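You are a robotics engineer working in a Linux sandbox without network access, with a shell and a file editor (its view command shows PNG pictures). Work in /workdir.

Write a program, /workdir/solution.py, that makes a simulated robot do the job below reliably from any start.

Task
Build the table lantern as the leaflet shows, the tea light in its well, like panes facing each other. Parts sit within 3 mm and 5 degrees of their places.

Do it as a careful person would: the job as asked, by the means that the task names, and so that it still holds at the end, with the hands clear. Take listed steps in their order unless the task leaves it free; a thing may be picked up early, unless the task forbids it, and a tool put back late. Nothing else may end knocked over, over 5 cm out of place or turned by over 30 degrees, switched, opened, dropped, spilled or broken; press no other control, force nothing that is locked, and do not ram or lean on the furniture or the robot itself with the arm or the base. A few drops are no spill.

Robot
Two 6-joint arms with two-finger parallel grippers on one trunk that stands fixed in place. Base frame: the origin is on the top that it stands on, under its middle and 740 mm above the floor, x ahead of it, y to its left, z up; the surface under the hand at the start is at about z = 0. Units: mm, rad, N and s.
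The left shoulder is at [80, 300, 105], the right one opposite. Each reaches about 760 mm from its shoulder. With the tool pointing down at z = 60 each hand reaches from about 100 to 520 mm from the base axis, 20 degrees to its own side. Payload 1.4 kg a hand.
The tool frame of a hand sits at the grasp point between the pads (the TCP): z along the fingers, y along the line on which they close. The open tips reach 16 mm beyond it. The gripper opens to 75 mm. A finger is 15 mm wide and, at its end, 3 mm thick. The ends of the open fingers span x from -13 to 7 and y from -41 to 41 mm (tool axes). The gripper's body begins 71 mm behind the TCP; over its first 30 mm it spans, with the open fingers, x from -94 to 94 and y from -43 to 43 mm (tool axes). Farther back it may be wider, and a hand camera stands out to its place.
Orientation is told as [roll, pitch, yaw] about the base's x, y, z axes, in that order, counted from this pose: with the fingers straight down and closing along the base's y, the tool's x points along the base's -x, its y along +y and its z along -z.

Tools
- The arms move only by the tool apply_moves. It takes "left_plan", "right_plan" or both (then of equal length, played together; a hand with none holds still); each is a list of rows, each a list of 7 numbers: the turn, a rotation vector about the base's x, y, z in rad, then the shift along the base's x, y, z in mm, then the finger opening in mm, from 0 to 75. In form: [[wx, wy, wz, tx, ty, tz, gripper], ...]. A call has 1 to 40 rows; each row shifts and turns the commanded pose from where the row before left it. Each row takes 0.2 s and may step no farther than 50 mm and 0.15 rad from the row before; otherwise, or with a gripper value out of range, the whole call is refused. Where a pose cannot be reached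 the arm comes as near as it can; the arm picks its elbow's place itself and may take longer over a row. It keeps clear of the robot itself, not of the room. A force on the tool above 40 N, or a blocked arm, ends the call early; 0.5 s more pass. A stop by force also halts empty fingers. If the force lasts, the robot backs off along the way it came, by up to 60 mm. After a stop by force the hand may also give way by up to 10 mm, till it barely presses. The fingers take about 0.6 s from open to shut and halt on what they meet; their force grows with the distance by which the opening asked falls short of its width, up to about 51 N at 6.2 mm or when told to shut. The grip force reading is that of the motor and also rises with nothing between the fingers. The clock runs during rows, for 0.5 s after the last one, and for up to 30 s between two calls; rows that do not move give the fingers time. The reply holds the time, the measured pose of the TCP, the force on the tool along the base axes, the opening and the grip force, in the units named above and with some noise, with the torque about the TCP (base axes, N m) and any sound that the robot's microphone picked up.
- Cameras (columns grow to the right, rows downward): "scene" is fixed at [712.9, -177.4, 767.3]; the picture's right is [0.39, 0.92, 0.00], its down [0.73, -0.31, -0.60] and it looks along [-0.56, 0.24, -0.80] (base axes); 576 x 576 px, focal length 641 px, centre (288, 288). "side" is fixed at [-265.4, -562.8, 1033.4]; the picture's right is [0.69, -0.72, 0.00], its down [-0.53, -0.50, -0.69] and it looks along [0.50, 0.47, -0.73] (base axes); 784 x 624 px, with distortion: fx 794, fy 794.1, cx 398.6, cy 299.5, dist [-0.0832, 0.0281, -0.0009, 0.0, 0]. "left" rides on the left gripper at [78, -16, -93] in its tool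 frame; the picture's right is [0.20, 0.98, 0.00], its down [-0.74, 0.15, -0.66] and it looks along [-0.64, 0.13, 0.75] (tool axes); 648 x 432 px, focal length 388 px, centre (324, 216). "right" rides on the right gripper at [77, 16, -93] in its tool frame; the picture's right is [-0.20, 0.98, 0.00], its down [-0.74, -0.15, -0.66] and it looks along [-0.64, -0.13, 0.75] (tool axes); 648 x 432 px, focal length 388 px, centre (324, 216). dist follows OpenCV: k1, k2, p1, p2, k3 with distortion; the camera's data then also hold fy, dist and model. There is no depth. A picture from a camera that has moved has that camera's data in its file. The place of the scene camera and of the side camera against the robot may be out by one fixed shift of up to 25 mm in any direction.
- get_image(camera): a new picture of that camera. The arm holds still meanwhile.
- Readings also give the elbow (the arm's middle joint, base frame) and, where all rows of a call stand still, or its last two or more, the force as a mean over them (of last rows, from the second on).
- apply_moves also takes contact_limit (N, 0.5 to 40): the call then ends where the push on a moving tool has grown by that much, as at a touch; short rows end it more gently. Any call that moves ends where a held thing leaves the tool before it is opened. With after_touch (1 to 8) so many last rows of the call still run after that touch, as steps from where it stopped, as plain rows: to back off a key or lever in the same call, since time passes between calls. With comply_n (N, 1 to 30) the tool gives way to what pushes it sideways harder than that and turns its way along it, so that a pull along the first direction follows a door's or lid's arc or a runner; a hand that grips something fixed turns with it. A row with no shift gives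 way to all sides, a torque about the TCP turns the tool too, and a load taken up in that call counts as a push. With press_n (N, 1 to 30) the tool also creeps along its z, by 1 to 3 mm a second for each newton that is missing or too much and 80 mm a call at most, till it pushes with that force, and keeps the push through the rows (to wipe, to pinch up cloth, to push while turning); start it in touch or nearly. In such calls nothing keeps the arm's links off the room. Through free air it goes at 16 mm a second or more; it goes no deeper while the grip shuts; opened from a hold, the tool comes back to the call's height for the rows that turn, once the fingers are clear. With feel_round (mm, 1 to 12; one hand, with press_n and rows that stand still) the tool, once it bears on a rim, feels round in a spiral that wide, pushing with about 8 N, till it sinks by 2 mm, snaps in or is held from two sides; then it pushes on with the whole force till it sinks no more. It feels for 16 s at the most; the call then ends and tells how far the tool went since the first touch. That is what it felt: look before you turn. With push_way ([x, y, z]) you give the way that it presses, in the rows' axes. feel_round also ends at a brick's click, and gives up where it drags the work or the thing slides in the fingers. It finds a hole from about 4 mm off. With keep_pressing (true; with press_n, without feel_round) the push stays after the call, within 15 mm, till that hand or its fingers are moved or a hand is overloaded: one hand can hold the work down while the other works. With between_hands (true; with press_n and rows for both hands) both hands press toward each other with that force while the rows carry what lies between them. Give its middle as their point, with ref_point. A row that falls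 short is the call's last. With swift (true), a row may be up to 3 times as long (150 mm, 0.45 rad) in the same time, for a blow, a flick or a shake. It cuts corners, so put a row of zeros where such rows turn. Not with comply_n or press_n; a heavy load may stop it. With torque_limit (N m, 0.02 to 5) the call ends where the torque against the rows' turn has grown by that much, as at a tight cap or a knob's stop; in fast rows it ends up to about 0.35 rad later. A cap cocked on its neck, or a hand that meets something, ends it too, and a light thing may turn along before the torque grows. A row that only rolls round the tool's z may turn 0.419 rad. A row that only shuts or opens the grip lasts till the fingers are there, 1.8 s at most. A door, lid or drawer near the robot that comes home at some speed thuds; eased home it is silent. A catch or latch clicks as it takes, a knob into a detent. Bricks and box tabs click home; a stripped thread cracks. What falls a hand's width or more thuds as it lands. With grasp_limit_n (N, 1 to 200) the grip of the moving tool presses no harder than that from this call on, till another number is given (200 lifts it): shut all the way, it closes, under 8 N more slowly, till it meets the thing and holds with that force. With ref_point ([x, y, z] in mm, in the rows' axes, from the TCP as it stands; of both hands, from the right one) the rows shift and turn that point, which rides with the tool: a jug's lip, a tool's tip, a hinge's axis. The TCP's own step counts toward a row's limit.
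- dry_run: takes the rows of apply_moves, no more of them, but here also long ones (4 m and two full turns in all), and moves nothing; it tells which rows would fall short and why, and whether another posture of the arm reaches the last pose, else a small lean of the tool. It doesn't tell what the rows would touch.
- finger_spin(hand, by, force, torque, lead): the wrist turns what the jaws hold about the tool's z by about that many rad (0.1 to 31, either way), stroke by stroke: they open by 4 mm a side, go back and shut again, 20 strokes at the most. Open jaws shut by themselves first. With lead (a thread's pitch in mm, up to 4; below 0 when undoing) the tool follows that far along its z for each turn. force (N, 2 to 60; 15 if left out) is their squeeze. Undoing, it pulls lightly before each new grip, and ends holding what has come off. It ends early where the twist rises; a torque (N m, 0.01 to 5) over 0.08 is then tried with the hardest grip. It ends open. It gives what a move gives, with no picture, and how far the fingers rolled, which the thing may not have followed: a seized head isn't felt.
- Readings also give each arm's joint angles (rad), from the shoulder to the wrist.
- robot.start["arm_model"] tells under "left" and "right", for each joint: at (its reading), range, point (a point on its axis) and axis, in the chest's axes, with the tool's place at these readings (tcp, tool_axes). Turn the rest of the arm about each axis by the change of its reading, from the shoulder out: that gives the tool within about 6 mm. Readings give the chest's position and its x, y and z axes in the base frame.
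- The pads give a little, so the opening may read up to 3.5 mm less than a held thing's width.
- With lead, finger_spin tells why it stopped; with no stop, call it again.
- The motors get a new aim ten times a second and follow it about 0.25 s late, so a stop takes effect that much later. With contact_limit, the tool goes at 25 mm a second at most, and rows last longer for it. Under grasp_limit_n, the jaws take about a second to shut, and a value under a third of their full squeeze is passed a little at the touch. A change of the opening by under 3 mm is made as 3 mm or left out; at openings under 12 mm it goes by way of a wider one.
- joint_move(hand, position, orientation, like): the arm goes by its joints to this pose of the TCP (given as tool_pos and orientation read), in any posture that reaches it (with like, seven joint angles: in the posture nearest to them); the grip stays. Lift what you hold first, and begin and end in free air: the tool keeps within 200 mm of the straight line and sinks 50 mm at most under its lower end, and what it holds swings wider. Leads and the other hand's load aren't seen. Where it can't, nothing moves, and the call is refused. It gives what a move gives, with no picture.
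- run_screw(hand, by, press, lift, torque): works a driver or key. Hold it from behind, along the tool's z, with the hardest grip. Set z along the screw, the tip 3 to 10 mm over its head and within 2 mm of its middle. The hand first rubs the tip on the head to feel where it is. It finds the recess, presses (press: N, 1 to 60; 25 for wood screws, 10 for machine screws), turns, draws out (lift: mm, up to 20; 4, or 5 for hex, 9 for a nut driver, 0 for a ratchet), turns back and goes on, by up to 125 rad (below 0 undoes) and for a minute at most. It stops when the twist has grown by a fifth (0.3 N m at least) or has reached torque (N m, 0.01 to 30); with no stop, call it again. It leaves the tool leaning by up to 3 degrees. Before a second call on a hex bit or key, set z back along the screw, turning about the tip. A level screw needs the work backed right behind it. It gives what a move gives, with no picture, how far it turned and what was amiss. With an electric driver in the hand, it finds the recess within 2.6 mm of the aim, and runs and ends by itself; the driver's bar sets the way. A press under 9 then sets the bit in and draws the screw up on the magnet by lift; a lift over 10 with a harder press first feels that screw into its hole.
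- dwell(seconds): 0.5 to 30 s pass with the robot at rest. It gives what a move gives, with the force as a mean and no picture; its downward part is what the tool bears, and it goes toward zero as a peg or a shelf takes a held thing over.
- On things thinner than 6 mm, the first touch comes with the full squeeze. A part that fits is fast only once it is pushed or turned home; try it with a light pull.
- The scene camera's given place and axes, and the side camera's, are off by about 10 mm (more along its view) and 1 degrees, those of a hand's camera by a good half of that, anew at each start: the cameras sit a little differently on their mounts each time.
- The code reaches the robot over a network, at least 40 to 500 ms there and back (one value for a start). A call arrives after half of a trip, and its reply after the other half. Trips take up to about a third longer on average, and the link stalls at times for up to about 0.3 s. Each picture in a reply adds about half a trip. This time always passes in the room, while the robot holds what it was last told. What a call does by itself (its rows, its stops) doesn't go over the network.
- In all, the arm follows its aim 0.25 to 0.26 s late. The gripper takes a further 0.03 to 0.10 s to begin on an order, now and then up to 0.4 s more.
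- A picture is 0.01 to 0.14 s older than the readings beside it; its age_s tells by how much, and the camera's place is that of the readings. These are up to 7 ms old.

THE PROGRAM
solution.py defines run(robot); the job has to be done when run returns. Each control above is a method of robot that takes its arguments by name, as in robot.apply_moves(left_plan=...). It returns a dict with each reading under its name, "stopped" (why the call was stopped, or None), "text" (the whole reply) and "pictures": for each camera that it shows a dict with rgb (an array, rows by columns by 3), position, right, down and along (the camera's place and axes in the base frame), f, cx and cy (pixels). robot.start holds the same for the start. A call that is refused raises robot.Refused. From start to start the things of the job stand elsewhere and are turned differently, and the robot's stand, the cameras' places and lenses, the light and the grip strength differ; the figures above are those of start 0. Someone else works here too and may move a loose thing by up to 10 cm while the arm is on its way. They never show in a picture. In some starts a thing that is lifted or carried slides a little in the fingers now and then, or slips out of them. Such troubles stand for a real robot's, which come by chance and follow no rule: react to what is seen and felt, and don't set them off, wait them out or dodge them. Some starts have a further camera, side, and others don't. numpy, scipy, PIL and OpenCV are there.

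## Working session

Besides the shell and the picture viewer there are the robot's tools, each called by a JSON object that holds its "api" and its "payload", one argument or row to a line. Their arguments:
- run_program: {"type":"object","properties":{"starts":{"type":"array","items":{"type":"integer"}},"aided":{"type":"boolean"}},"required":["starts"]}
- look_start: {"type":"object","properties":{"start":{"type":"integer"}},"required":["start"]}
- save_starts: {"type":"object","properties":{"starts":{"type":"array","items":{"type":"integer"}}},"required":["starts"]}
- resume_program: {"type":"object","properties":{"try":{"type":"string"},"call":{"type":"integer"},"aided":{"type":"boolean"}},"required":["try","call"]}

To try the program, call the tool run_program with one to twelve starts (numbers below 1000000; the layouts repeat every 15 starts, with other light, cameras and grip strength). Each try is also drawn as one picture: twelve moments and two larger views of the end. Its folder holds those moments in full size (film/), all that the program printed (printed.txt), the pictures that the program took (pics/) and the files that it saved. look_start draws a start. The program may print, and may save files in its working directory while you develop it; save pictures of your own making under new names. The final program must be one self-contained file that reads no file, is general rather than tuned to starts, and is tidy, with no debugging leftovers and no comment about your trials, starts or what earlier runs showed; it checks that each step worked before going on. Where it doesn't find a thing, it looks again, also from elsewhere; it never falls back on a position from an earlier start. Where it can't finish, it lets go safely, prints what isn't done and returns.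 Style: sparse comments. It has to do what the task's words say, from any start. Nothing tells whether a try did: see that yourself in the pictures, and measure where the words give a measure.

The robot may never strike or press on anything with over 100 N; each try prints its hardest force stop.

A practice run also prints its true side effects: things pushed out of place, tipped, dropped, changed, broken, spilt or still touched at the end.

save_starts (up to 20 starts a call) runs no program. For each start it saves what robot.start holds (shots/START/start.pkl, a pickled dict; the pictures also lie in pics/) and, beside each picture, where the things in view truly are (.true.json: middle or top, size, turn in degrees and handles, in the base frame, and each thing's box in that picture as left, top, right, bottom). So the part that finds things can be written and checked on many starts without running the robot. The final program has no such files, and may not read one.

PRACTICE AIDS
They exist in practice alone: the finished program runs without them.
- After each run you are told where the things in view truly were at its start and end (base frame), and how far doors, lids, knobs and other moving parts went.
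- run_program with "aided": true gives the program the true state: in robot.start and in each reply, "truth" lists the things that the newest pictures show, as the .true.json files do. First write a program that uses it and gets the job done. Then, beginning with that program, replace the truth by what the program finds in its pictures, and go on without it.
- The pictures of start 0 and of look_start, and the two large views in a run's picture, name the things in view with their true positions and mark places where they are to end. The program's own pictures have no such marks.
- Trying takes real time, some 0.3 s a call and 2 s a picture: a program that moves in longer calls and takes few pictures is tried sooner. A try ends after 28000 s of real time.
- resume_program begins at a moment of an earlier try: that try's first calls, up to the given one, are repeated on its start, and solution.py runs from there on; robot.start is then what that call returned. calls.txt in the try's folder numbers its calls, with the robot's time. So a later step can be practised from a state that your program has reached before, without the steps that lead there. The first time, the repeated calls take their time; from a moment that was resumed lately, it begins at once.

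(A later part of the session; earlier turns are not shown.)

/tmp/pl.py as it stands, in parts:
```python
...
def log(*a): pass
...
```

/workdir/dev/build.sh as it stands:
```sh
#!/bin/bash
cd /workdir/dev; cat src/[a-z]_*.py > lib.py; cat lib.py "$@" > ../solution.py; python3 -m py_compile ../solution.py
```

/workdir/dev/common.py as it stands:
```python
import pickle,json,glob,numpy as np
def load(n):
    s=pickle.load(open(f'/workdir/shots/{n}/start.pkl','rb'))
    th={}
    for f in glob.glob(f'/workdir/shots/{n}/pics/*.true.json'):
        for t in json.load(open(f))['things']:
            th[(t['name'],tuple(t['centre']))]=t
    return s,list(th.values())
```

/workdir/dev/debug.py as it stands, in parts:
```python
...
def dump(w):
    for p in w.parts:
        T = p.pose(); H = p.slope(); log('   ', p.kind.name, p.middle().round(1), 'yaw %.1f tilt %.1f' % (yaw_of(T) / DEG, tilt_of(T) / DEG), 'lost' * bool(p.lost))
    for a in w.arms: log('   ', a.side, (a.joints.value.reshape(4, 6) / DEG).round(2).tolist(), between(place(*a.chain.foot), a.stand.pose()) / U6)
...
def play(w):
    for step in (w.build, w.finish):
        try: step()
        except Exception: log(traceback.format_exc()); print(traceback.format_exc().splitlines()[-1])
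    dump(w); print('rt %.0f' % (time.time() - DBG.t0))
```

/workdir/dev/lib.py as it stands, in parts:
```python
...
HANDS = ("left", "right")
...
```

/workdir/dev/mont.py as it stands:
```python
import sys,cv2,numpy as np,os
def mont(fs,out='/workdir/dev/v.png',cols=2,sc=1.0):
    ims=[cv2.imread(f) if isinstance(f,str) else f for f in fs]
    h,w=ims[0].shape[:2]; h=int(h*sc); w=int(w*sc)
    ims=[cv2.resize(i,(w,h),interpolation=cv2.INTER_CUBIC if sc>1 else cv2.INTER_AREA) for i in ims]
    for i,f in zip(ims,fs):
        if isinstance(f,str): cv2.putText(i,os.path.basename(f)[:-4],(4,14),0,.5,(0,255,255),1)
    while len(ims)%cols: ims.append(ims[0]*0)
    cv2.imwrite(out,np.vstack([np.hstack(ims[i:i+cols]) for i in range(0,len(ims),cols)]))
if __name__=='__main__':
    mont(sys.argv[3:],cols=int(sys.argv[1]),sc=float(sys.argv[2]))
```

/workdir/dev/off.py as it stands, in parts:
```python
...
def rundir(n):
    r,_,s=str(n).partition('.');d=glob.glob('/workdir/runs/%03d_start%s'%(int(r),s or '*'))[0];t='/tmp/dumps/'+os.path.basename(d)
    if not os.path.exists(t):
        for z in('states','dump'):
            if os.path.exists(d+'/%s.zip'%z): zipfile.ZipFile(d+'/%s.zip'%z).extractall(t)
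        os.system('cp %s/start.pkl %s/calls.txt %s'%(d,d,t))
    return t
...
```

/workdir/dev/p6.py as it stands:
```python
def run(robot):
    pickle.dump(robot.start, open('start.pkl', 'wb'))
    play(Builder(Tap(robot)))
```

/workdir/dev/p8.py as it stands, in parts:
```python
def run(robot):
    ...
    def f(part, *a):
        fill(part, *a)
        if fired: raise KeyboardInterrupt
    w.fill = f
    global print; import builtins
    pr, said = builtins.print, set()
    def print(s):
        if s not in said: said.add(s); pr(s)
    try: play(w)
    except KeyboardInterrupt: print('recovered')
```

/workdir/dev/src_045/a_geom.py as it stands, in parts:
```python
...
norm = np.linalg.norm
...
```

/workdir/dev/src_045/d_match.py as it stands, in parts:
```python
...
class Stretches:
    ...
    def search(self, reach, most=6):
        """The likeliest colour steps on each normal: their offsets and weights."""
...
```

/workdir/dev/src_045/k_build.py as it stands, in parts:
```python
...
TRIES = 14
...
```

View /workdir/dev/v.png

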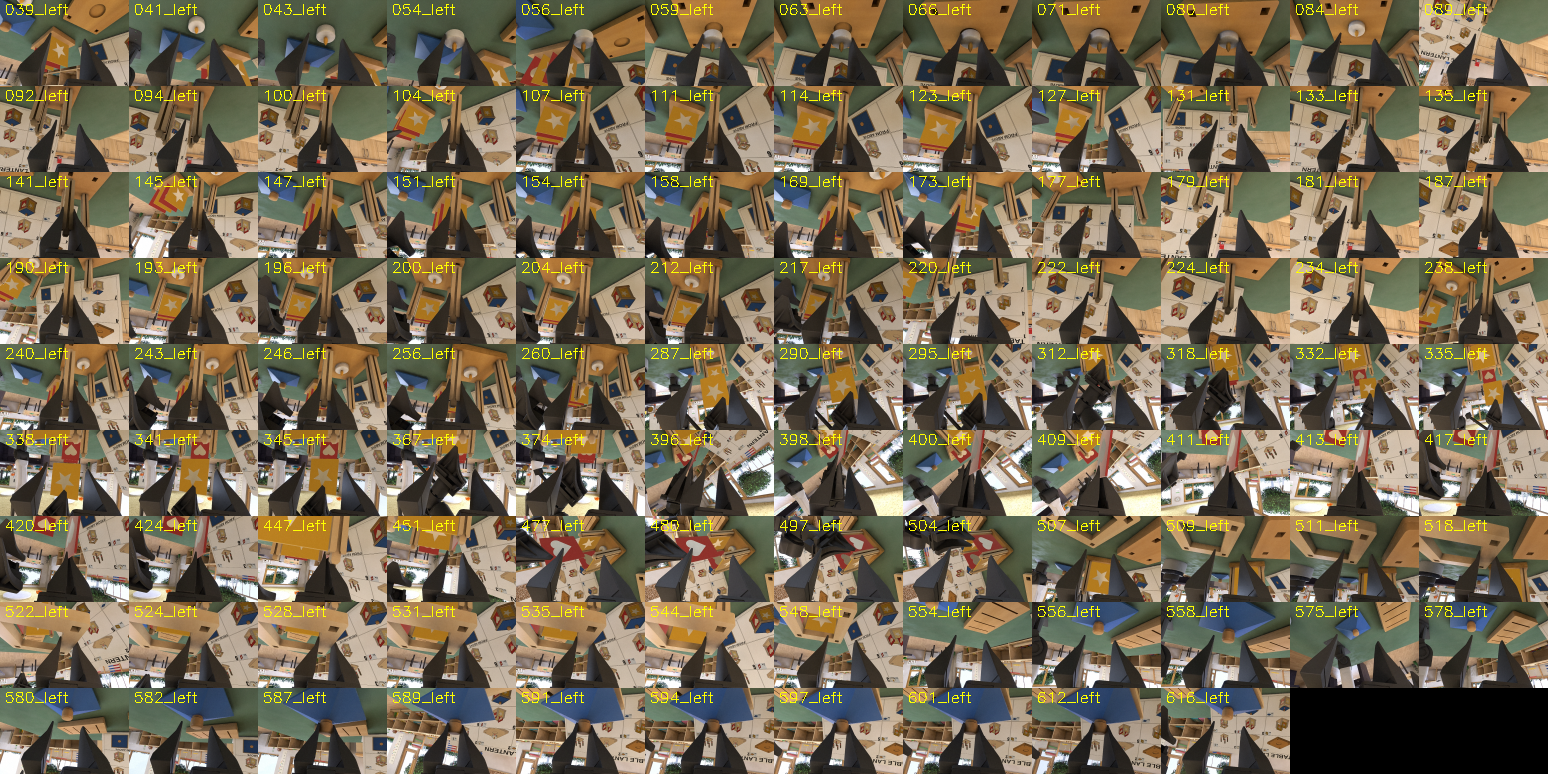

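```bash
cd /workdir/dev; python3 - <<'E'
s=open('p8.py').read()
s=s.replace("""    def print(s):
        if s not in said: said.add(s); pr(s)""","""    def print(*a, **k):
        if k: return pr(*a, **k)
        if a not in said: said.add(a); pr(*a)""")
s=s.replace("    try: play(w)\n","    global TRIES; TRIES = 4\n    try: play(w)\n")
open('p8.py','w').write(s)
E
./build.sh debug.py p8.py; grep -h -B3 "held thing left" ../runs/0[234]*/log.txt | grep -v REPLY | cut -c1-170 | grep -E "FAILED|hold:|fingers" | head -50; grep -l "held thing left" ../runs/0[234]*/log.txt
```

```text
[679 997s]   FAILED in travel the left arm stopped: stopped in row 21 (left hand): the held thing left the tool; the commanded pose is now the measured one
[498 603s] fingers right 0.0 -> 24.8 50.1 moved [ 0.1 -0.   0. ]
[499 606s]   FAILED in glide the right arm stopped: stopped in row 7 (right hand): the held thing left the tool; the commanded pose is now the measured one
[477 574s]   hold: pad [26.7 -0.  91.7] up in tool [-65.8   0.2]
[478 577s]   FAILED in travel the left arm stopped: stopped in row 7 (left hand): the held thing left the tool; the commanded pose is now the measured one
[444 602s]   hold: pad [ -0.7 -53.1   9.2] up in tool [-18.9   0.1]
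[445 606s]   FAILED in travel the left arm stopped: stopped in row 6 (left hand): the held thing left the tool; the commanded pose is now the measured one
../runs/020_start1/log.txt
../runs/038_start74/log.txt
../runs/041_start90/log.txt
../runs/041_start93/log.txt
```

{"api": "run_program", "payload": {
  "starts": [78],
  "aided": true
}}

```text
start 78: the program ran to its end; ended at 584 s after 361 calls; force stops 0; side effects: none; picture: runs/047_start78/film.png
truly, at the start (base frame, mm): lantern base middle [329.0, 26.0, 10.0], turned -87.0 degrees; grooved post middle [356.0, 239.0, 77.0], turned -82.0 degrees; grooved post middle [365.0, 175.0, 77.0], turned -82.0 degrees; grooved post middle [428.0, 184.0, 77.0], turned -82.0 degrees; grooved post middle [419.0, 248.0, 77.0], turned -82.0 degrees; star pane middle [391.0, -113.0, 64.0], turned -1.0 degrees; heart pane middle [390.0, -158.0, 64.0], turned -1.0 degrees; star pane middle [389.0, -203.0, 64.0], turned -1.0 degrees; heart pane middle [388.0, -248.0, 64.0], turned -1.0 degrees; battery tea light middle [161.0, 7.0, 19.0], turned -81.0 degrees; top frame middle [158.0, 144.0, 8.0], turned -99.0 degrees; lantern roof middle [103.0, -115.0, 28.0], turned -98.0 degrees; pane holder middle [390.0, -180.0, 12.0], turned -91.0 degrees; post holder middle [392.0, 212.0, 11.0], turned -82.0 degrees; leaflet middle [610.0, 102.0, 133.0], turned -92.0 degrees
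truly, at the end (base frame, mm): lantern base middle [329.0, 26.0, 10.0], turned -87.0 degrees; grooved post middle [384.0, -24.0, 75.0], turned -177.0 degrees; grooved post middle [279.0, -29.0, 75.0], turned -177.0 degrees; grooved post middle [274.0, 75.0, 75.0], turned -176.0 degrees; grooved post middle [378.0, 81.0, 75.0], turned -180.0 degrees; star pane middle [331.0, -26.0, 74.0], turned 3.0 degrees; heart pane middle [390.0, -158.0, 64.0], turned -1.0 degrees; star pane middle [325.0, 78.0, 74.0], turned 3.0 degrees; heart pane middle [204.0, -147.0, 2.0], turned 172.0 degrees; battery tea light middle [329.0, 27.0, 34.0], turned -173.0 degrees; top frame middle [158.0, 144.0, 8.0], turned -99.0 degrees; lantern roof middle [101.0, -114.0, 28.0], turned -98.0 degrees; post holder middle [392.0, 211.0, 11.0], turned -81.0 degrees; pane holder middle [389.0, -180.0, 12.0], turned -91.0 degrees; leaflet middle [610.0, 102.0, 133.0], turned -92.0 degrees
Setback: dropped.
Setback: no hold takes the heart pane to its seat.
<run_path>.Failed: no hold takes the heart pane to its seat
Not in place: heart pane, heart pane, top frame, roof
rt 761
```

```bash
cd /workdir; mv runs/047_start78/pics /tmp/pics/047; cat > /tmp/sl.py <<'E'
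import glob,re,collections,numpy as np
C=collections.Counter();H=collections.Counter()
for f in sorted(glob.glob('/workdir/runs/0*/log.txt')):
    n=int(f.split('/')[-2][:3])
    if n not in (20,21,22,23,24,25,26,27,33,34,35,37,38,41): continue
    last=None
    for l in open(f):
        m=re.search(r'CHOOSE (.*) (left|right) pad \[(.*?)\] lean (\d+)',l)
        if m:
            kind=m[1];last=np.array(m[3].split(),float);la=None;tag='take'
            if 'pane' in kind and n>=35: C[(108-last[2])]+=1
        m=re.search(r'HANDOVER \[.*?\] \[(.*?)\]',l)
        if m:
            nxt=np.array(m[1].split(),float);tag='ho'
            if 'pane' in kind and n>=35: H[108-nxt[2]]+=1
        if last is not None and tag=='ho' and 'fingers' in l and ' 0.0 ->' in l: last=nxt;tag='taker';la=None
        m=re.search(r'hold: pad \[(.*?)\] up in tool \[(.*?)\]',l)
        if m and last is not None:
            p=np.array(m[1].split(),float);a=float(m[2].split()[0])
            if np.linalg.norm(p-last)>4 or la is not None and abs(a-la)>6: print(f.split('/')[-2],l.split()[0],kind,tag,last,'->',p,la,a)
            last=p;la=a
        if 'held thing left' in l and 'FAILED' in l: print(f.split('/')[-2],l.split()[0],kind,tag,last,'OUT')
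print(C,H)
E
python3 /tmp/sl.py | sed 's/  */ /g' | cut -c1-150 | head -70
```

```text
020_start1 [262 star pane take [ 5. -0.1 94.9] -> [ 5.900e+00 -1.000e-01 1.074e+02] -35.7 -35.9
020_start1 [406 heart pane take [-32. 0. 81.] -> [-31.4 0.1 75.1] None -58.6
020_start1 [607 top frame taker [53.3 16.2 10.1] -> [52.4 17.3 4.5] -54.0 -47.3
020_start1 [610 top frame taker [52.4 17.3 4.5] -> [53.1 16.5 10. ] -47.3 -53.9
020_start1 [679 roof take [-0. 0. 46.] OUT
037_start68 [341 star pane take [16. 0. 89.] -> [15.1 -0. 94.8] None -34.9
037_start69 [72 tea light take [-0.1 0.2 13.5] -> [-0.8 5.6 17.2] -9.1 -9.8
037_start69 [76 tea light take [-0.8 5.6 17.2] -> [-0.1 0.3 13.5] -9.8 -8.9
037_start69 [84 tea light take [-0.1 0.3 13.5] -> [-0.7 5.5 17.1] -8.9 -9.5
037_start69 [331 star pane take [16.1 -0.1 88.7] -> [15. 0.2 93.6] -36.0 -32.4
037_start69 [433 heart pane take [16. 0. 81.] -> [13.2 0. 93.4] None -34.3
037_start69 [448 heart pane take [13.4 -0. 93.3] -> [15.3 0. 97. ] -34.6 -32.5
037_start69 [500 top frame take [ 0.2 53.1 10. ] -> [ 0.2 53.1 14.7] -26.0 -26.0
037_start70 [547 roof take [ 0.3 0.3 46.1] -> [ 1.4 0.4 51.4] -33.0 -34.2
037_start71 [250 star pane take [16. 0. 95.] -> [15.9 -0.1 89.4] None -59.3
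037_start80 [241 post take [ 0.9 -0. 88.6] -> [ 3.2 0.4 85. ] -25.0 -25.4
037_start91 [255 star pane take [ 4.5 0. 95. ] -> [ 5.1 -0.1 99.9] -35.4 -35.6
038_start74 [499 roof take [ 0. 0. 46.] OUT
038_start75 [88 tea light take [-0.2 0.2 12.8] -> [-3.6 4.4 16.3] -9.1 -9.5
038_start75 [456 heart pane taker [-5. 0. 95.] -> [5.600e+00 1.000e-01 1.008e+02] None -39.3
038_start75 [512 heart pane take [27. 0. 95.] -> [27.2 -0. 90.4] None -65.9
038_start81 [66 tea light take [ 0.9 0.8 11.8] -> [-2. -1.4 13.9] -10.7 -11.4
038_start82 [97 post take [ 0. 0.1 88.6] -> [ 2.8 0.6 84.3] -25.1 -25.8
038_start82 [151 post take [ 0.3 0.1 87.4] -> [ 2.4 0.6 83.4] -25.9 -25.0
038_start82 [155 post take [ 2.4 0.6 83.4] -> [ 0.5 0.2 86.9] -25.0 -24.2
038_start82 [367 star pane take [24.6 -0. 94.1] -> [ 21.9 0. 113.4] -53.6 -53.4
038_start83 [497 heart pane take [ 5. 0. 81.] -> [ 4.2 0.1 89.3] None -28.5
038_start83 [512 heart pane take [ 4.2 0.1 89.2] -> [ 5.5 0. 93.3] -28.6 -27.6
038_start84 [90 post take [ 0. 0. 88.] -> [ 0.4 0.3 99.8] None -35.9
038_start84 [150 post take [ 0.1 0.4 88.7] -> [ 0.3 -1.7 85.1] -25.0 -25.7
038_start84 [395 heart pane take [27. 0. 89.] -> [25.3 0.2 98.3] None -47.9
041_start90 [427 heart pane taker [-5. 0. 95.] -> [ 7.6 0. 105. ] None -37.2
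041_start90 [478 heart pane take [26.7 -0. 91.7] OUT
041_start93 [445 top frame take [ -0.7 -53.1 9.2] OUT
041_start94 [76 post take [ 0. 0. 88.] -> [-2.6 -0.3 93.7] None -38.5
041_start96 [122 post take [ 0. 0. 88.] -> [ 0.4 0. 96.2] None -25.2
041_start98 [94 post take [ 0. 0. 88.] -> [ 1.8 0.1 95.8] None -34.7
Counter({np.float64(19.0): 60, np.float64(13.0): 50, np.float64(27.0): 32, np.float64(42.0): 1}) Counter({np.float64(13.0): 9, np.float64(19.0): 6})
```

```bash
cd /workdir; cat dev/feas.py; for f in runs/0{35,37,38,41}_*/log.txt; do grep -E "INSERTED|DELIVERED" $f | grep -B1 -E "DELIVERED (star|heart)" | grep -v '^--' | paste - - | sed -E 's/.*low ([0-9]+).*pane \[(.*)\].*/\1 \2/'; done | awk '{n[$1]++; z=$7<0?-$7:$7; if (z>m[$1]) m[$1]=z} END{for(k in n) print k,n[k],m[k]}'
```

```text
exec(open('/workdir/dev/off.py').read())
def truth_world(n):
    start,truth=load(n);w=Builder(Fake(start));w.floor=-50.
    for a in w.arms:
        x,y,_=a.chain.foot;a.q=a.solve(pose(tool_axes(np.sign(y)*.4,.4),[x+290,1.4*y,240]))
    for t in truth:
        k=TN.get(t['name'])
        for p in w.parts[:6]:
            if p.kind.name==k:
                p.offset.value=place(*t['centre'][:2],0,(t['yaw']+90)*DEG);p.lost=False
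    for t in truth:
        if t['name'] in('star pane','heart pane'):
            min(w.parts[10:],key=lambda p:norm(p.middle()-t['centre'])).kind=STAR if 'star' in t['name'] else HEART
    w.find([])
    return w
if __name__=='__main__':
  log=lambda *a:0
  for n in map(int,sys.argv[1:]):
    w=truth_world(n);out=[];t0=time.time()
    def fill(part,seat):
        try:
            arm,grip=w.choose(part,seat);m=w.seat_merits(arm,part,seat,grip).max()
            d=lambda g:'%d,%d/%d'%(apply(g,PAD)[0]*np.sign(g[0,2]),apply(g,PAD)[2],np.arccos(-g[2,2])/DEG+.1)
            s='%s %s %s'%(part.kind.name[:3],arm.side[0],d(grip))
            _,_,mt=w.plan(arm,part,grip[None],np.zeros(1),seat)
            if mt:
                q,grip=mt;s+=' >> '+d(grip);arm=w.other(arm)
            m=w.seat_merits(arm,part,seat,grip)
            out.append(s+' %.1f'%m.max()+' DROP%d'%SLIDES[m.max((1,2)).argmax()]*bool(m.max((1,2)).argmax()))
        except Failed as e: out.append('**FAIL '+part.kind.name)
        part.parent=w.base;part.offset.value=seat.offset;part.seat=seat
    for p in w.panes: p.votes={}
    w.fill=fill;w.survey=lambda:0;w.park=lambda a:0
    w.build();print(n,'%.0fs'%(time.time()-t0),' | '.join(out),flush=True)
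0 126 1.9
5 12 1.1
10 1 0.5
16 2 0.9
34 1 1.grep: runs/035_*/log.txt: No such file or directory
```

```bash
cd /workdir/dev; sed -i 's/def fill(part,seat):/def fill(part,seat,regrip):/' feas.py; sed -e "s/^  log=lambda \*a:0/  log=lambda *a:0\n  if os.environ.get('C'):\n    G=[(abs(x)\/150+lean\/150+c,grasp((x,0,108-d),lean)) for lean in range(18,90,6) for d,c in eval(os.environ['C']) for x in (-32,-18,-6,5,16,27)]\n    for k in STAR,HEART: k.costs,k.grasps=np.array([g[0] for g in G]),np.array([g[1] for g in G])/" -e "s/^            arm,grip=w.choose(part,seat)/            if part not in w.panes: raise KeyError\n            arm,grip=w.choose(part,seat)/" -e "s/^        except Failed as e: out/        except KeyError: pass\n        except Failed as e: out/" feas.py > /tmp/feas2.py; ls ../shots | tr '\n' ' '; (python3 /tmp/feas2.py $(seq 0 14) > /tmp/fa.txt 2>&1 &  C='((13,.75),(19,.35),(27,.1),(36,0))' python3 /tmp/feas2.py $(seq 0 14) > /tmp/fb.txt 2>&1; wait); cat /tmp/fa.txt; echo; cat /tmp/fb.txt
```

```text
0 1 10 11 12 13 14 15 16 17 18 19 2 3 4 5 6 7 8 9 0 7s sta r -32,81/48 >> 5,95/42 -0.7 | sta l 27,95/54 -0.6 | hea r 16,81/36 -0.6 | hea r 5,81/30 -0.6
1 9s sta r -31,81/66 >> 5,89/30 -0.5 | sta r -31,81/60 >> 5,89/36 -0.6 | hea r 16,81/36 -0.5 | hea r 5,81/30 -0.6
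2 7s sta r 16,89/42 -0.6 | sta r 16,89/36 -0.5 | hea r -31,81/60 >> 5,89/36 -0.7 | hea r 27,89/48 -0.8
3 7s sta r 27,95/54 -0.9 | sta r 16,95/42 -0.5 | hea r 27,95/54 -0.7 | hea r 16,81/36 -0.5
4 7s sta r 27,95/54 -0.7 | sta r 16,95/36 -0.6 | hea r 27,89/54 -2.7 DROP24 | hea r 16,89/42 -0.6
5 6s sta r 16,95/42 -0.5 | sta r 16,89/36 -0.4 | hea r 27,95/54 -1.0 | hea r 27,89/48 -0.5
6 5s sta r 27,95/60 -1.2 DROP5 | sta r 27,95/48 -0.5 | hea r 16,89/42 -0.6 | hea r 16,89/36 -0.4
7 5s sta r 16,95/48 -0.7 | sta r 16,89/36 -0.5 | hea r -32,81/54 >> 5,95/42 -0.7 | hea r 27,89/48 -0.7
8 6s sta r 27,95/60 -1.5 DROP5 | sta r 27,95/48 -0.5 | hea r 27,89/48 -0.6 | hea r 16,81/36 -0.5
9 5s sta r 27,89/48 -0.7 | sta r 16,89/36 -0.5 | hea r 27,95/54 -0.9 | hea r 16,89/42 -0.5
10 4s sta r 27,95/54 -0.9 | sta r 16,89/42 -0.6 | hea r 27,89/48 -0.8 | hea r 16,81/36 -0.5
11 8s sta r 27,95/60 -1.8 DROP5 | sta r 16,89/42 -0.7 | hea r 27,81/54 -2.0 DROP10 | hea r 16,89/42 -0.6
12 4s sta r 27,95/54 -1.0 | sta r 16,89/42 -0.6 | hea r 16,95/48 -0.7 | hea r 16,81/36 -0.5
13 6s sta r 27,95/54 -1.0 | sta r 16,95/42 -0.5 | hea r 27,95/54 -0.8 | hea r 16,81/36 -0.6
14 3s sta r 27,95/54 -0.7 | sta r 16,89/36 -0.6 | hea r 27,89/48 -0.8 | hea r 16,81/36 -0.5

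0 8s sta r -32,72/48 >> 5,89/42 -0.8 | sta l 27,95/54 -0.6 | hea r 16,72/36 -0.7 | hea r 5,81/30 -0.6
1 9s sta r -31,72/66 >> 5,81/30 -0.5 | sta r -31,72/60 >> 5,89/36 -0.6 | hea r 16,72/36 -0.6 | hea r 5,81/30 -0.6
2 8s sta r 16,89/42 -0.6 | sta r 5,81/30 -0.6 | hea r -32,72/54 >> 5,89/36 -0.7 | hea r 27,81/48 -0.9
3 8s sta r 27,95/54 -0.9 | sta r 16,81/36 -0.6 | hea r 27,81/48 -1.0 | hea r 16,72/36 -0.6
4 8s sta r 27,89/48 -0.8 | sta r 5,81/30 -0.9 | hea r 16,72/48 -2.9 DROP16 | hea r 16,72/36 -0.7
5 6s sta r 16,81/36 -0.7 | sta r 5,81/30 -0.6 | hea r 27,89/54 -1.2 DROP5 | hea r 16,72/36 -0.8
6 6s sta r 27,89/54 -1.5 DROP5 | sta r 27,89/48 -0.5 | hea r 16,72/36 -0.7 | hea r 16,81/36 -0.5
7 6s sta r 27,89/48 -0.6 | sta r 5,81/30 -0.7 | hea r -32,72/54 >> 5,89/36 -0.8 | hea r 27,81/48 -0.9
8 6s sta r 27,95/60 -1.5 DROP5 | sta r 27,89/48 -0.5 | hea r 16,81/42 -0.9 | hea r 16,81/36 -0.5
9 7s sta r 27,89/48 -0.7 | sta r 16,81/36 -0.5 | hea r 27,81/48 -1.4 | hea r 16,72/36 -0.7
10 5s sta r 27,95/54 -0.9 | sta r 16,81/36 -0.7 | hea r 16,81/42 -1.0 | hea r 16,81/36 -0.5
11 9s sta r -31,72/60 >> 5,89/36 -0.6 | sta r 16,89/42 -0.7 | hea r 27,81/54 -2.0 DROP10 | hea r 16,72/36 -0.8
12 5s sta r 27,89/54 -1.2 DROP5 | sta r 16,81/36 -0.7 | hea r 16,81/42 -1.0 | hea r 16,81/36 -0.5
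13 6s sta r 27,95/54 -1.0 | sta r 16,81/36 -0.6 | hea r 27,81/48 -1.3 | hea r 16,72/36 -0.6
14 4s sta r 27,89/48 -0.8 | sta r 16,81/36 -0.5 | hea r 27,81/48 -1.0 | hea r 16,72/36 -0.6
```

```bash
cd /workdir/dev; ./build.sh debug.py p6.py; grep -c "LOST" ../runs/0{37,38,41}_*/log.txt | sed 's/.*runs.//; s/.log.txt//' | tr '\n' ' '; echo; cat ../runs/0{35,37,38,41}_*/printed.txt | sed 's/[0-9]\+//g' | sort | uniq -c | sort -rn | cut -c1-150
```

```text
037_start66:2 037_start67:6 037_start68:4 037_start69:2 037_start70:2 037_start71:7 037_start72:4 037_start73:3 037_start76:6 037_start77:1 037_start80:2 037_start91:7 038_start74:1 038_start75:3 038_start78:2 038_start79:2 038_start81:3 038_start82:2 038_start83:2 038_start84:0 038_start85:1 038_start86:1 038_start87:2 038_start95:2 041_start100:6 041_start101:1 041_start88:2 041_start89:2 041_start90:12 041_start92:2 041_start93:2 041_start94:2 041_start96:2 041_start97:0 041_start98:2 041_start99:2 
     36 rt 
     34 The lantern is built.
     13 Setback: no hold takes the heart pane to its seat.
      9 Setback: the right arm can't reach that far.
      5 Setback: something isn't where it was.
      2 Setback: the left arm stopped: stopped in row  (left hand): the held thing left the tool; the commanded pose is now the measured one.
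      1 Setback: the star pane can't be seated as it is held.
      1 Setback: the right arm stopped: stopped in row  (right hand): the held thing left the tool; the commanded pose is now the measured one.
      1 Setback: the heart pane isn't seated.
      1 Setback: no free way for the right arm.
      1 Not in place: star pane, heart pane, heart pane, top frame, roof
      1 Not in place: heart pane, top frame, roof
      1 <run_path>.Failed: the right arm can't reach that far
      1 <run_path>.Failed: no hold takes the heart pane to its seatcat: '../runs/035_*/printed.txt': No such file or directory
```

{"api": "run_program", "payload": {
  "starts": [107],
  "aided": true
}}

```text
start 107: the program ran to its end; ended at 802 s after 570 calls; force stops 0; side effects: none; picture: runs/048_start107/film.png
truly, at the start (base frame, mm): lantern base middle [332.0, 10.0, 10.0], turned -68.0 degrees; grooved post middle [364.0, 260.0, 77.0], turned -88.0 degrees; grooved post middle [366.0, 196.0, 77.0], turned -88.0 degrees; grooved post middle [430.0, 198.0, 77.0], turned -88.0 degrees; grooved post middle [428.0, 262.0, 77.0], turned -88.0 degrees; star pane middle [413.0, -167.0, 64.0], turned -9.0 degrees; heart pane middle [406.0, -211.0, 64.0], turned -9.0 degrees; star pane middle [398.0, -256.0, 64.0], turned -9.0 degrees; heart pane middle [391.0, -300.0, 64.0], turned -9.0 degrees; battery tea light middle [199.0, -18.0, 19.0], turned -90.0 degrees; top frame middle [106.0, 122.0, 8.0], turned -96.0 degrees; lantern roof middle [188.0, -180.0, 28.0], turned -60.0 degrees; post holder middle [397.0, 229.0, 11.0], turned -88.0 degrees; pane holder middle [402.0, -234.0, 12.0], turned -99.0 degrees; leaflet middle [607.0, -17.0, 133.0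], turned -93.0 degrees
truly, at the end (base frame, mm): lantern base middle [332.0, 10.0, 10.0], turned -68.0 degrees; grooved post middle [399.0, -19.0, 75.0], turned -158.0 degrees; grooved post middle [303.0, -58.0, 75.0], turned -157.0 degrees; grooved post middle [264.0, 39.0, 75.0], turned -158.0 degrees; grooved post middle [361.0, 77.0, 75.0], turned -160.0 degrees; star pane middle [351.0, -38.0, 74.0], turned 22.0 degrees; heart pane middle [283.0, -9.0, 74.0], turned 112.0 degrees; star pane middle [311.0, 58.0, 74.0], turned 22.0 degrees; heart pane middle [380.0, 29.0, 74.0], turned 112.0 degrees; battery tea light middle [333.0, 9.0, 34.0], turned -54.0 degrees; top frame middle [332.0, 10.0, 138.0], turned -158.0 degrees; lantern roof middle [331.0, 10.0, 166.0], turned -68.0 degrees; pane holder middle [401.0, -235.0, 12.0], turned -99.0 degrees; post holder middle [396.0, 229.0, 11.0], turned -88.0 degrees
The lantern is built.
rt 1212
```

```bash
cd /workdir/dev; mv ../runs/048_start107/pics /tmp/pics/048; grep -E "look|CHOOSE|HANDOVER" ../runs/048_start107/log.txt | awk '{c=substr($1,2)+0} c>355 && c<520' | sed -E 's/(top fr|roof|post h|pane h|tea li) [0-9.]+\/[0-9]+;? ?//g; s/  */ /g' | cut -c1-170 | head -70; echo; for f in ../runs/0{37,38,41,48}_*/log.txt; do echo -n "$(echo $f | sed 's/.*start//; s/.log.txt//'):$(grep -oE '![a-z ]+ 0\.[012][0-9]/[0-9]+' $f | awk -F/ '$2>15' | wc -l) "; done
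```

```text
[357 495s] look right heart 0.65/59; !heart 0.55/31 
[362 502s] look right heart 0.66/34; !heart 0.48/21 
[362 502s] HANDOVER [ 1. -0.65 2. 0.44 0.25 -1.31] [-5. 0. 89.]
[364 508s] look right star p 0.69/13; !heart 0.54/21; !post 0.11/21 
[367 518s] look left heart 0.79/14 
[369 520s] look left heart 0.83/19 
[371 523s] look left heart 0.78/26 
[380 535s] look left heart 0.88/22 
[382 540s] look left heart 0.92/22; heart 0.87/33 
[384 542s] look left heart 0.89/22; heart 0.89/37 
[387 552s] look right base 0.80/38; heart 0.87/53; star p 0.77/10; star p 0.74/8; !!post 0.10/23; !post 0.32/13; !post 0.23/23; !post 0.20/38 
[388 552s] look left heart 0.90/22; heart 0.89/37 
[390 555s] look right base 0.83/38; heart 0.90/57; post 0.63/12; post 0.77/23; post 0.77/38; star p 0.88/10; star p 0.78/8; !post 0.35/23 
[391 555s] look left heart 0.90/22; heart 0.89/38; star p 0.64/7 
[410 578s] look right base 0.82/32; heart 0.84/23; post 0.63/10; post 0.79/23; post 0.78/38; star p 0.89/10; star p 0.80/8; !post 0.22/16 LOST: post
[411 578s] look left post 0.56/45; post 0.78/17; star p 0.64/24; star p 0.66/6 
[415 584s] look left post 0.69/29; post 0.82/9; post 0.79/28; star p 0.61/26; heart 0.92/12; star p 0.82/29; heart 0.66/6 
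[416 584s] look right base 0.82/33; post 0.64/10; post 0.79/23; post 0.79/38; star p 0.89/10; star p 0.80/8; heart 0.76/29; !post 0.31/19 
[416 584s] CHOOSE heart pane right pad [27. 0. 89.] lean 48 seat [-52. 0. 20.] rt 1.0
[419 592s] look right heart 0.79/54 
[421 594s] look right heart 0.75/16 
[423 597s] look right heart 0.76/21 
[431 608s] look right heart 0.80/20 
[434 616s] look right heart 0.84/20 
[436 619s] look right heart 0.83/20 
[439 629s] look left heart 0.76/64; post 0.70/20; post 0.88/64; post 0.85/37; heart 0.79/16; star p 0.91/22; star p 0.97/19 
[440 629s] look right heart 0.82/20 
[442 631s] look left heart 0.78/61; post 0.72/20; post 0.88/64; post 0.84/37; heart 0.78/13; star p 0.92/22; star p 0.97/17 
[443 631s] look right heart 0.83/20; post 0.56/9 
[446 634s] look left heart 0.79/62; post 0.72/20; post 0.89/63; post 0.85/37; heart 0.80/12; star p 0.92/22; star p 0.97/17 
[447 634s] look right heart 0.84/20; post 0.59/9 
[466 658s] look left heart 0.91/19; post 0.75/20; post 0.93/30; post 0.89/37; heart 0.80/17; star p 0.93/22 
[467 658s] look right post 0.56/49; post 0.60/6; star p 0.95/18 
[471 663s] look right post 0.58/10; post 0.56/33; post 0.66/9; star p 0.88/30 
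[472 663s] look left post 0.75/20; post 0.61/7; post 0.92/32; post 0.88/37; heart 0.79/18; star p 0.92/22; heart 0.91/26 
[472 663s] CHOOSE top frame right pad [ 0. 53. 10.] lean 19 seat [ 0. 0. 130.] rt 0.1
[476 675s] look right 
[478 677s] look right base 0.93/6; 
[480 680s] look right 
[488 690s] look right 
[490 695s] look right post 0.66/14; post 0.61/8; heart 0.79/26; heart 0.76/10; star p 0.79/11 
[492 698s] look right heart 0.75/27; star p 0.70/7; !post 0.53/12 
[494 703s] look left base 0.83/28; post 0.81/19; post 0.83/48; star p 0.81/40; star p 0.73/10 
[495 703s] look right post 0.57/12; heart 0.75/27; star p 0.70/7 
[497 705s] look left base 0.83/28; post 0.89/12; post 0.88/38; star p 0.84/30; star p 0.69/10 
[498 705s] look right heart 0.74/30; !post 0.31/8 
[501 708s] look left base 0.83/28; post 0.92/12; post 0.87/38; star p 0.81/40; star p 0.69/10 
[502 708s] look right heart 0.72/30; !post 0.49/10 
[512 718s] look left base 0.82/28; post 0.98/8; post 0.92/32; star p 0.94/21; star p 0.78/11 
[513 718s] look right heart 0.87/21; !post 0.20/8 
[517 724s] look right heart 0.86/24; star p 0.67/7; 
[518 724s] look left base 0.83/28; post 0.97/8; post 0.90/31; star p 0.94/21; star p 0.78/12; 
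[518 724s] CHOOSE roof left pad [ 0. 0. 46.] lean 33 seat [ 0. 0. 138.] rt 0.1

66:3 67:2 68:5 69:4 70:3 71:3 72:3 73:3 76:2 77:0 80:0 91:4 74:3 75:6 78:5 79:5 81:2 82:1 83:1 84:0 85:3 86:0 87:2 95:1 100:1 101:2 88:3 89:2 90:5 92:5 93:1 94:2 96:3 97:1 98:1 99:1 107:9 
```

```bash
cd /workdir/dev; cat > /tmp/v.py <<'E'
exec(open('/workdir/dev/off.py').read())
d=rundir('48.107')
mont([cv2.imread(d+'/ov/%03d.jpg'%c)[:440,:800] for c in (387,390,410,416)],cols=2)
E
python3 /tmp/v.py
```

```text
(no output)
```

View /workdir/dev/v.png

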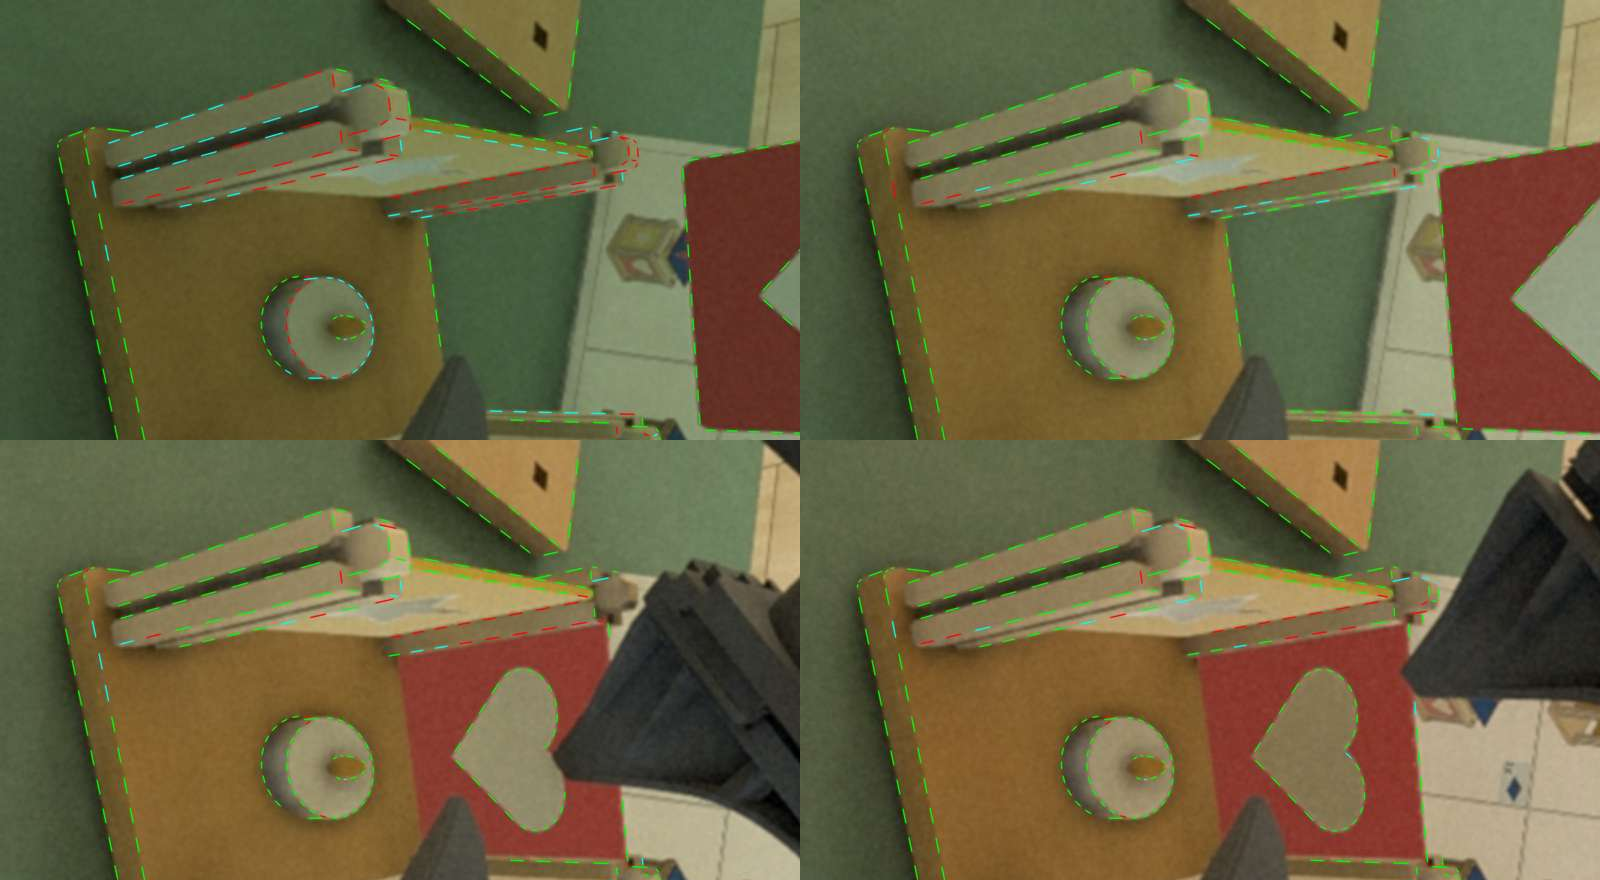

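```bash
cd /workdir/dev; ls /tmp/pics | wc -l; cat /tmp/pics/046_start107/449_right.json | tr -d ' \n' | cut -c1-400; echo; cat > /tmp/col.py <<'E'
exec(open('/workdir/dev/lib.py').read())
import glob,json,pickle,sys
out={}
for d in sorted(glob.glob('/tmp/pics/04[156]_start*')+glob.glob('/tmp/pics/03[78]_start*')):
    for side in HANDS:
        L=[]
        for f in sorted(glob.glob(d+'/*_%s.png'%side))[1:]:
            j=json.load(open(f[:-3]+'json'));j=j.get('camera',j) if isinstance(j.get('camera'),dict) else j
            L.append((j,cv2.GaussianBlur(cv2.imread(f)[...,::-1],(0,0),.6)[::12,::12].copy()))
        out[d.split('/')[-1],side]=L
pickle.dump(out,open('/tmp/col.pkl','wb'));print(len(out))
E
python3 /tmp/col.py
```

```text
52
{"position":[171.4,-105.7,283.5],"right":[-0.0197,0.6939,0.7198],"down":[0.5361,-0.6004,0.5935],"along":[0.844,0.3975,-0.3601],"f":387.8,"cx":324.0,"cy":216.0,"age_s":0.032}

98
```

```bash
cd /workdir/dev; cat > /tmp/col2.py <<'E'
import pickle,numpy as np
D=pickle.load(open('/tmp/col.pkl','rb'))
def lg(c): return np.array([np.log(c[0]/c[1]),np.log(c[1]/c[2]),np.log(c[1])])
def green(c):
    r,g,b=c.T;return c[(r<1.02*g)&(b<.9*g)&(g>40)]
def geo(j,im):
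    v,u=np.mgrid[:432:12,:648:12]
    rays=np.stack([(u-324)/j['f'],(v-216)/j['f'],u*0+1],-1)@np.array([j['right'],j['down'],j['along']])
    p=np.array(j['position']);s=p[:2]+rays[...,:2]*p[2]/np.maximum(-rays[...,2:],.01)
    return im[(np.abs(s-[260,0])<[240,450]).all(-1)&(v<170)]
rows=[]
for k,L in D.items():
    L=[(j,im.astype(float)) for j,im in L]
    G=[green(geo(*a)) for a in L];ref=lg(np.median(np.vstack(G),0))
    old=[];new=[];a=b=np.array([[100,115,84.]])
    for (j,im),g in zip(L,G):
        a=np.vstack([a,green(im.reshape(-1,3))])[-8000:];old.append(lg(np.median(a,0))-ref)
        b=np.vstack([b,g]);new.append(lg(np.median(b,0))-ref)
    old,new=np.array(old),np.array(new)
    rows.append(np.r_[ref,np.median(old,0),old[1:].min(0),old[1:].max(0),new[1:].min(0),new[1:].max(0),old[0],new[0],len(G[0]),len(G[1])])
    if '107' in k[0]: print(k,rows[-1].round(2))
np.set_printoptions(precision=2,suppress=True,linewidth=250)
R=np.array(rows)
for n,i in zip('ref oldmed oldmin oldmax newmin newmax old0 new0 n'.split(),range(0,27,3)): print(n,*np.percentile(R[:,i:i+3],[0,5,50,95,100],axis=0).T)
E
python3 /tmp/col2.py
```

```text
('046_start107', 'left') [-1.30e-01  3.80e-01  4.51e+00 -1.00e-02 -0.00e+00  3.00e-02 -5.00e-02
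 -1.00e-01 -7.00e-02  1.00e-02  3.00e-02  2.10e-01 -2.00e-02 -2.00e-02
 -2.00e-02  1.00e-02  2.00e-02  7.00e-02 -2.00e-02 -4.00e-02  2.50e-01
 -1.00e-02 -0.00e+00  2.30e-01  2.00e+01  4.45e+02]
('046_start107', 'right') [-2.10e-01  3.20e-01  4.38e+00 -0.00e+00 -3.00e-02  1.30e-01 -8.00e-02
 -1.90e-01 -1.00e-02  2.10e-01  1.00e-02  6.50e-01 -3.00e-02 -2.00e-02
 -6.00e-02  1.00e-02  2.00e-02  1.00e-02 -1.00e-01 -1.10e-01  2.10e-01
 -9.00e-02 -9.00e-02  2.00e-01  1.90e+01  3.09e+02]
ref [-0.21 -0.15 -0.1  -0.06 -0.03] [0.29 0.32 0.37 0.42 0.45] [4.37 4.39 4.52 4.63 4.68]
oldmed [-0.03 -0.02 -0.    0.01  0.01] [-0.05 -0.03 -0.01  0.01  0.01] [-0.01  0.    0.05  0.13  0.18]
oldmin [-0.09 -0.08 -0.06 -0.02 -0.01] [-0.19 -0.13 -0.09 -0.04 -0.04] [-0.15 -0.12 -0.04  0.    0.05]
oldmax [-0.01  0.01  0.02  0.04  0.21] [0.   0.01 0.02 0.05 0.09] [0.08 0.13 0.21 0.31 0.65]
newmin [-0.09 -0.07 -0.02 -0.    0.  ] [-0.12 -0.09 -0.03 -0.    0.  ] [-0.24 -0.15 -0.04 -0.01  0.  ]
newmax [0.   0.   0.01 0.04 0.05] [0.   0.   0.02 0.05 0.06] [0.   0.01 0.07 0.19 0.24]
old0 [-0.1  -0.09 -0.04  0.    0.01] [-0.14 -0.11 -0.06 -0.    0.02] [0.07 0.13 0.26 0.35 0.43]
new0 [-0.1  -0.09 -0.04  0.    0.02] [-0.13 -0.11 -0.05  0.03  0.05] [0.01 0.1  0.24 0.35 0.38]
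n [13. 14. 18. 22. 23.] [148.   209.55 342.5  450.45 509.  ]
```

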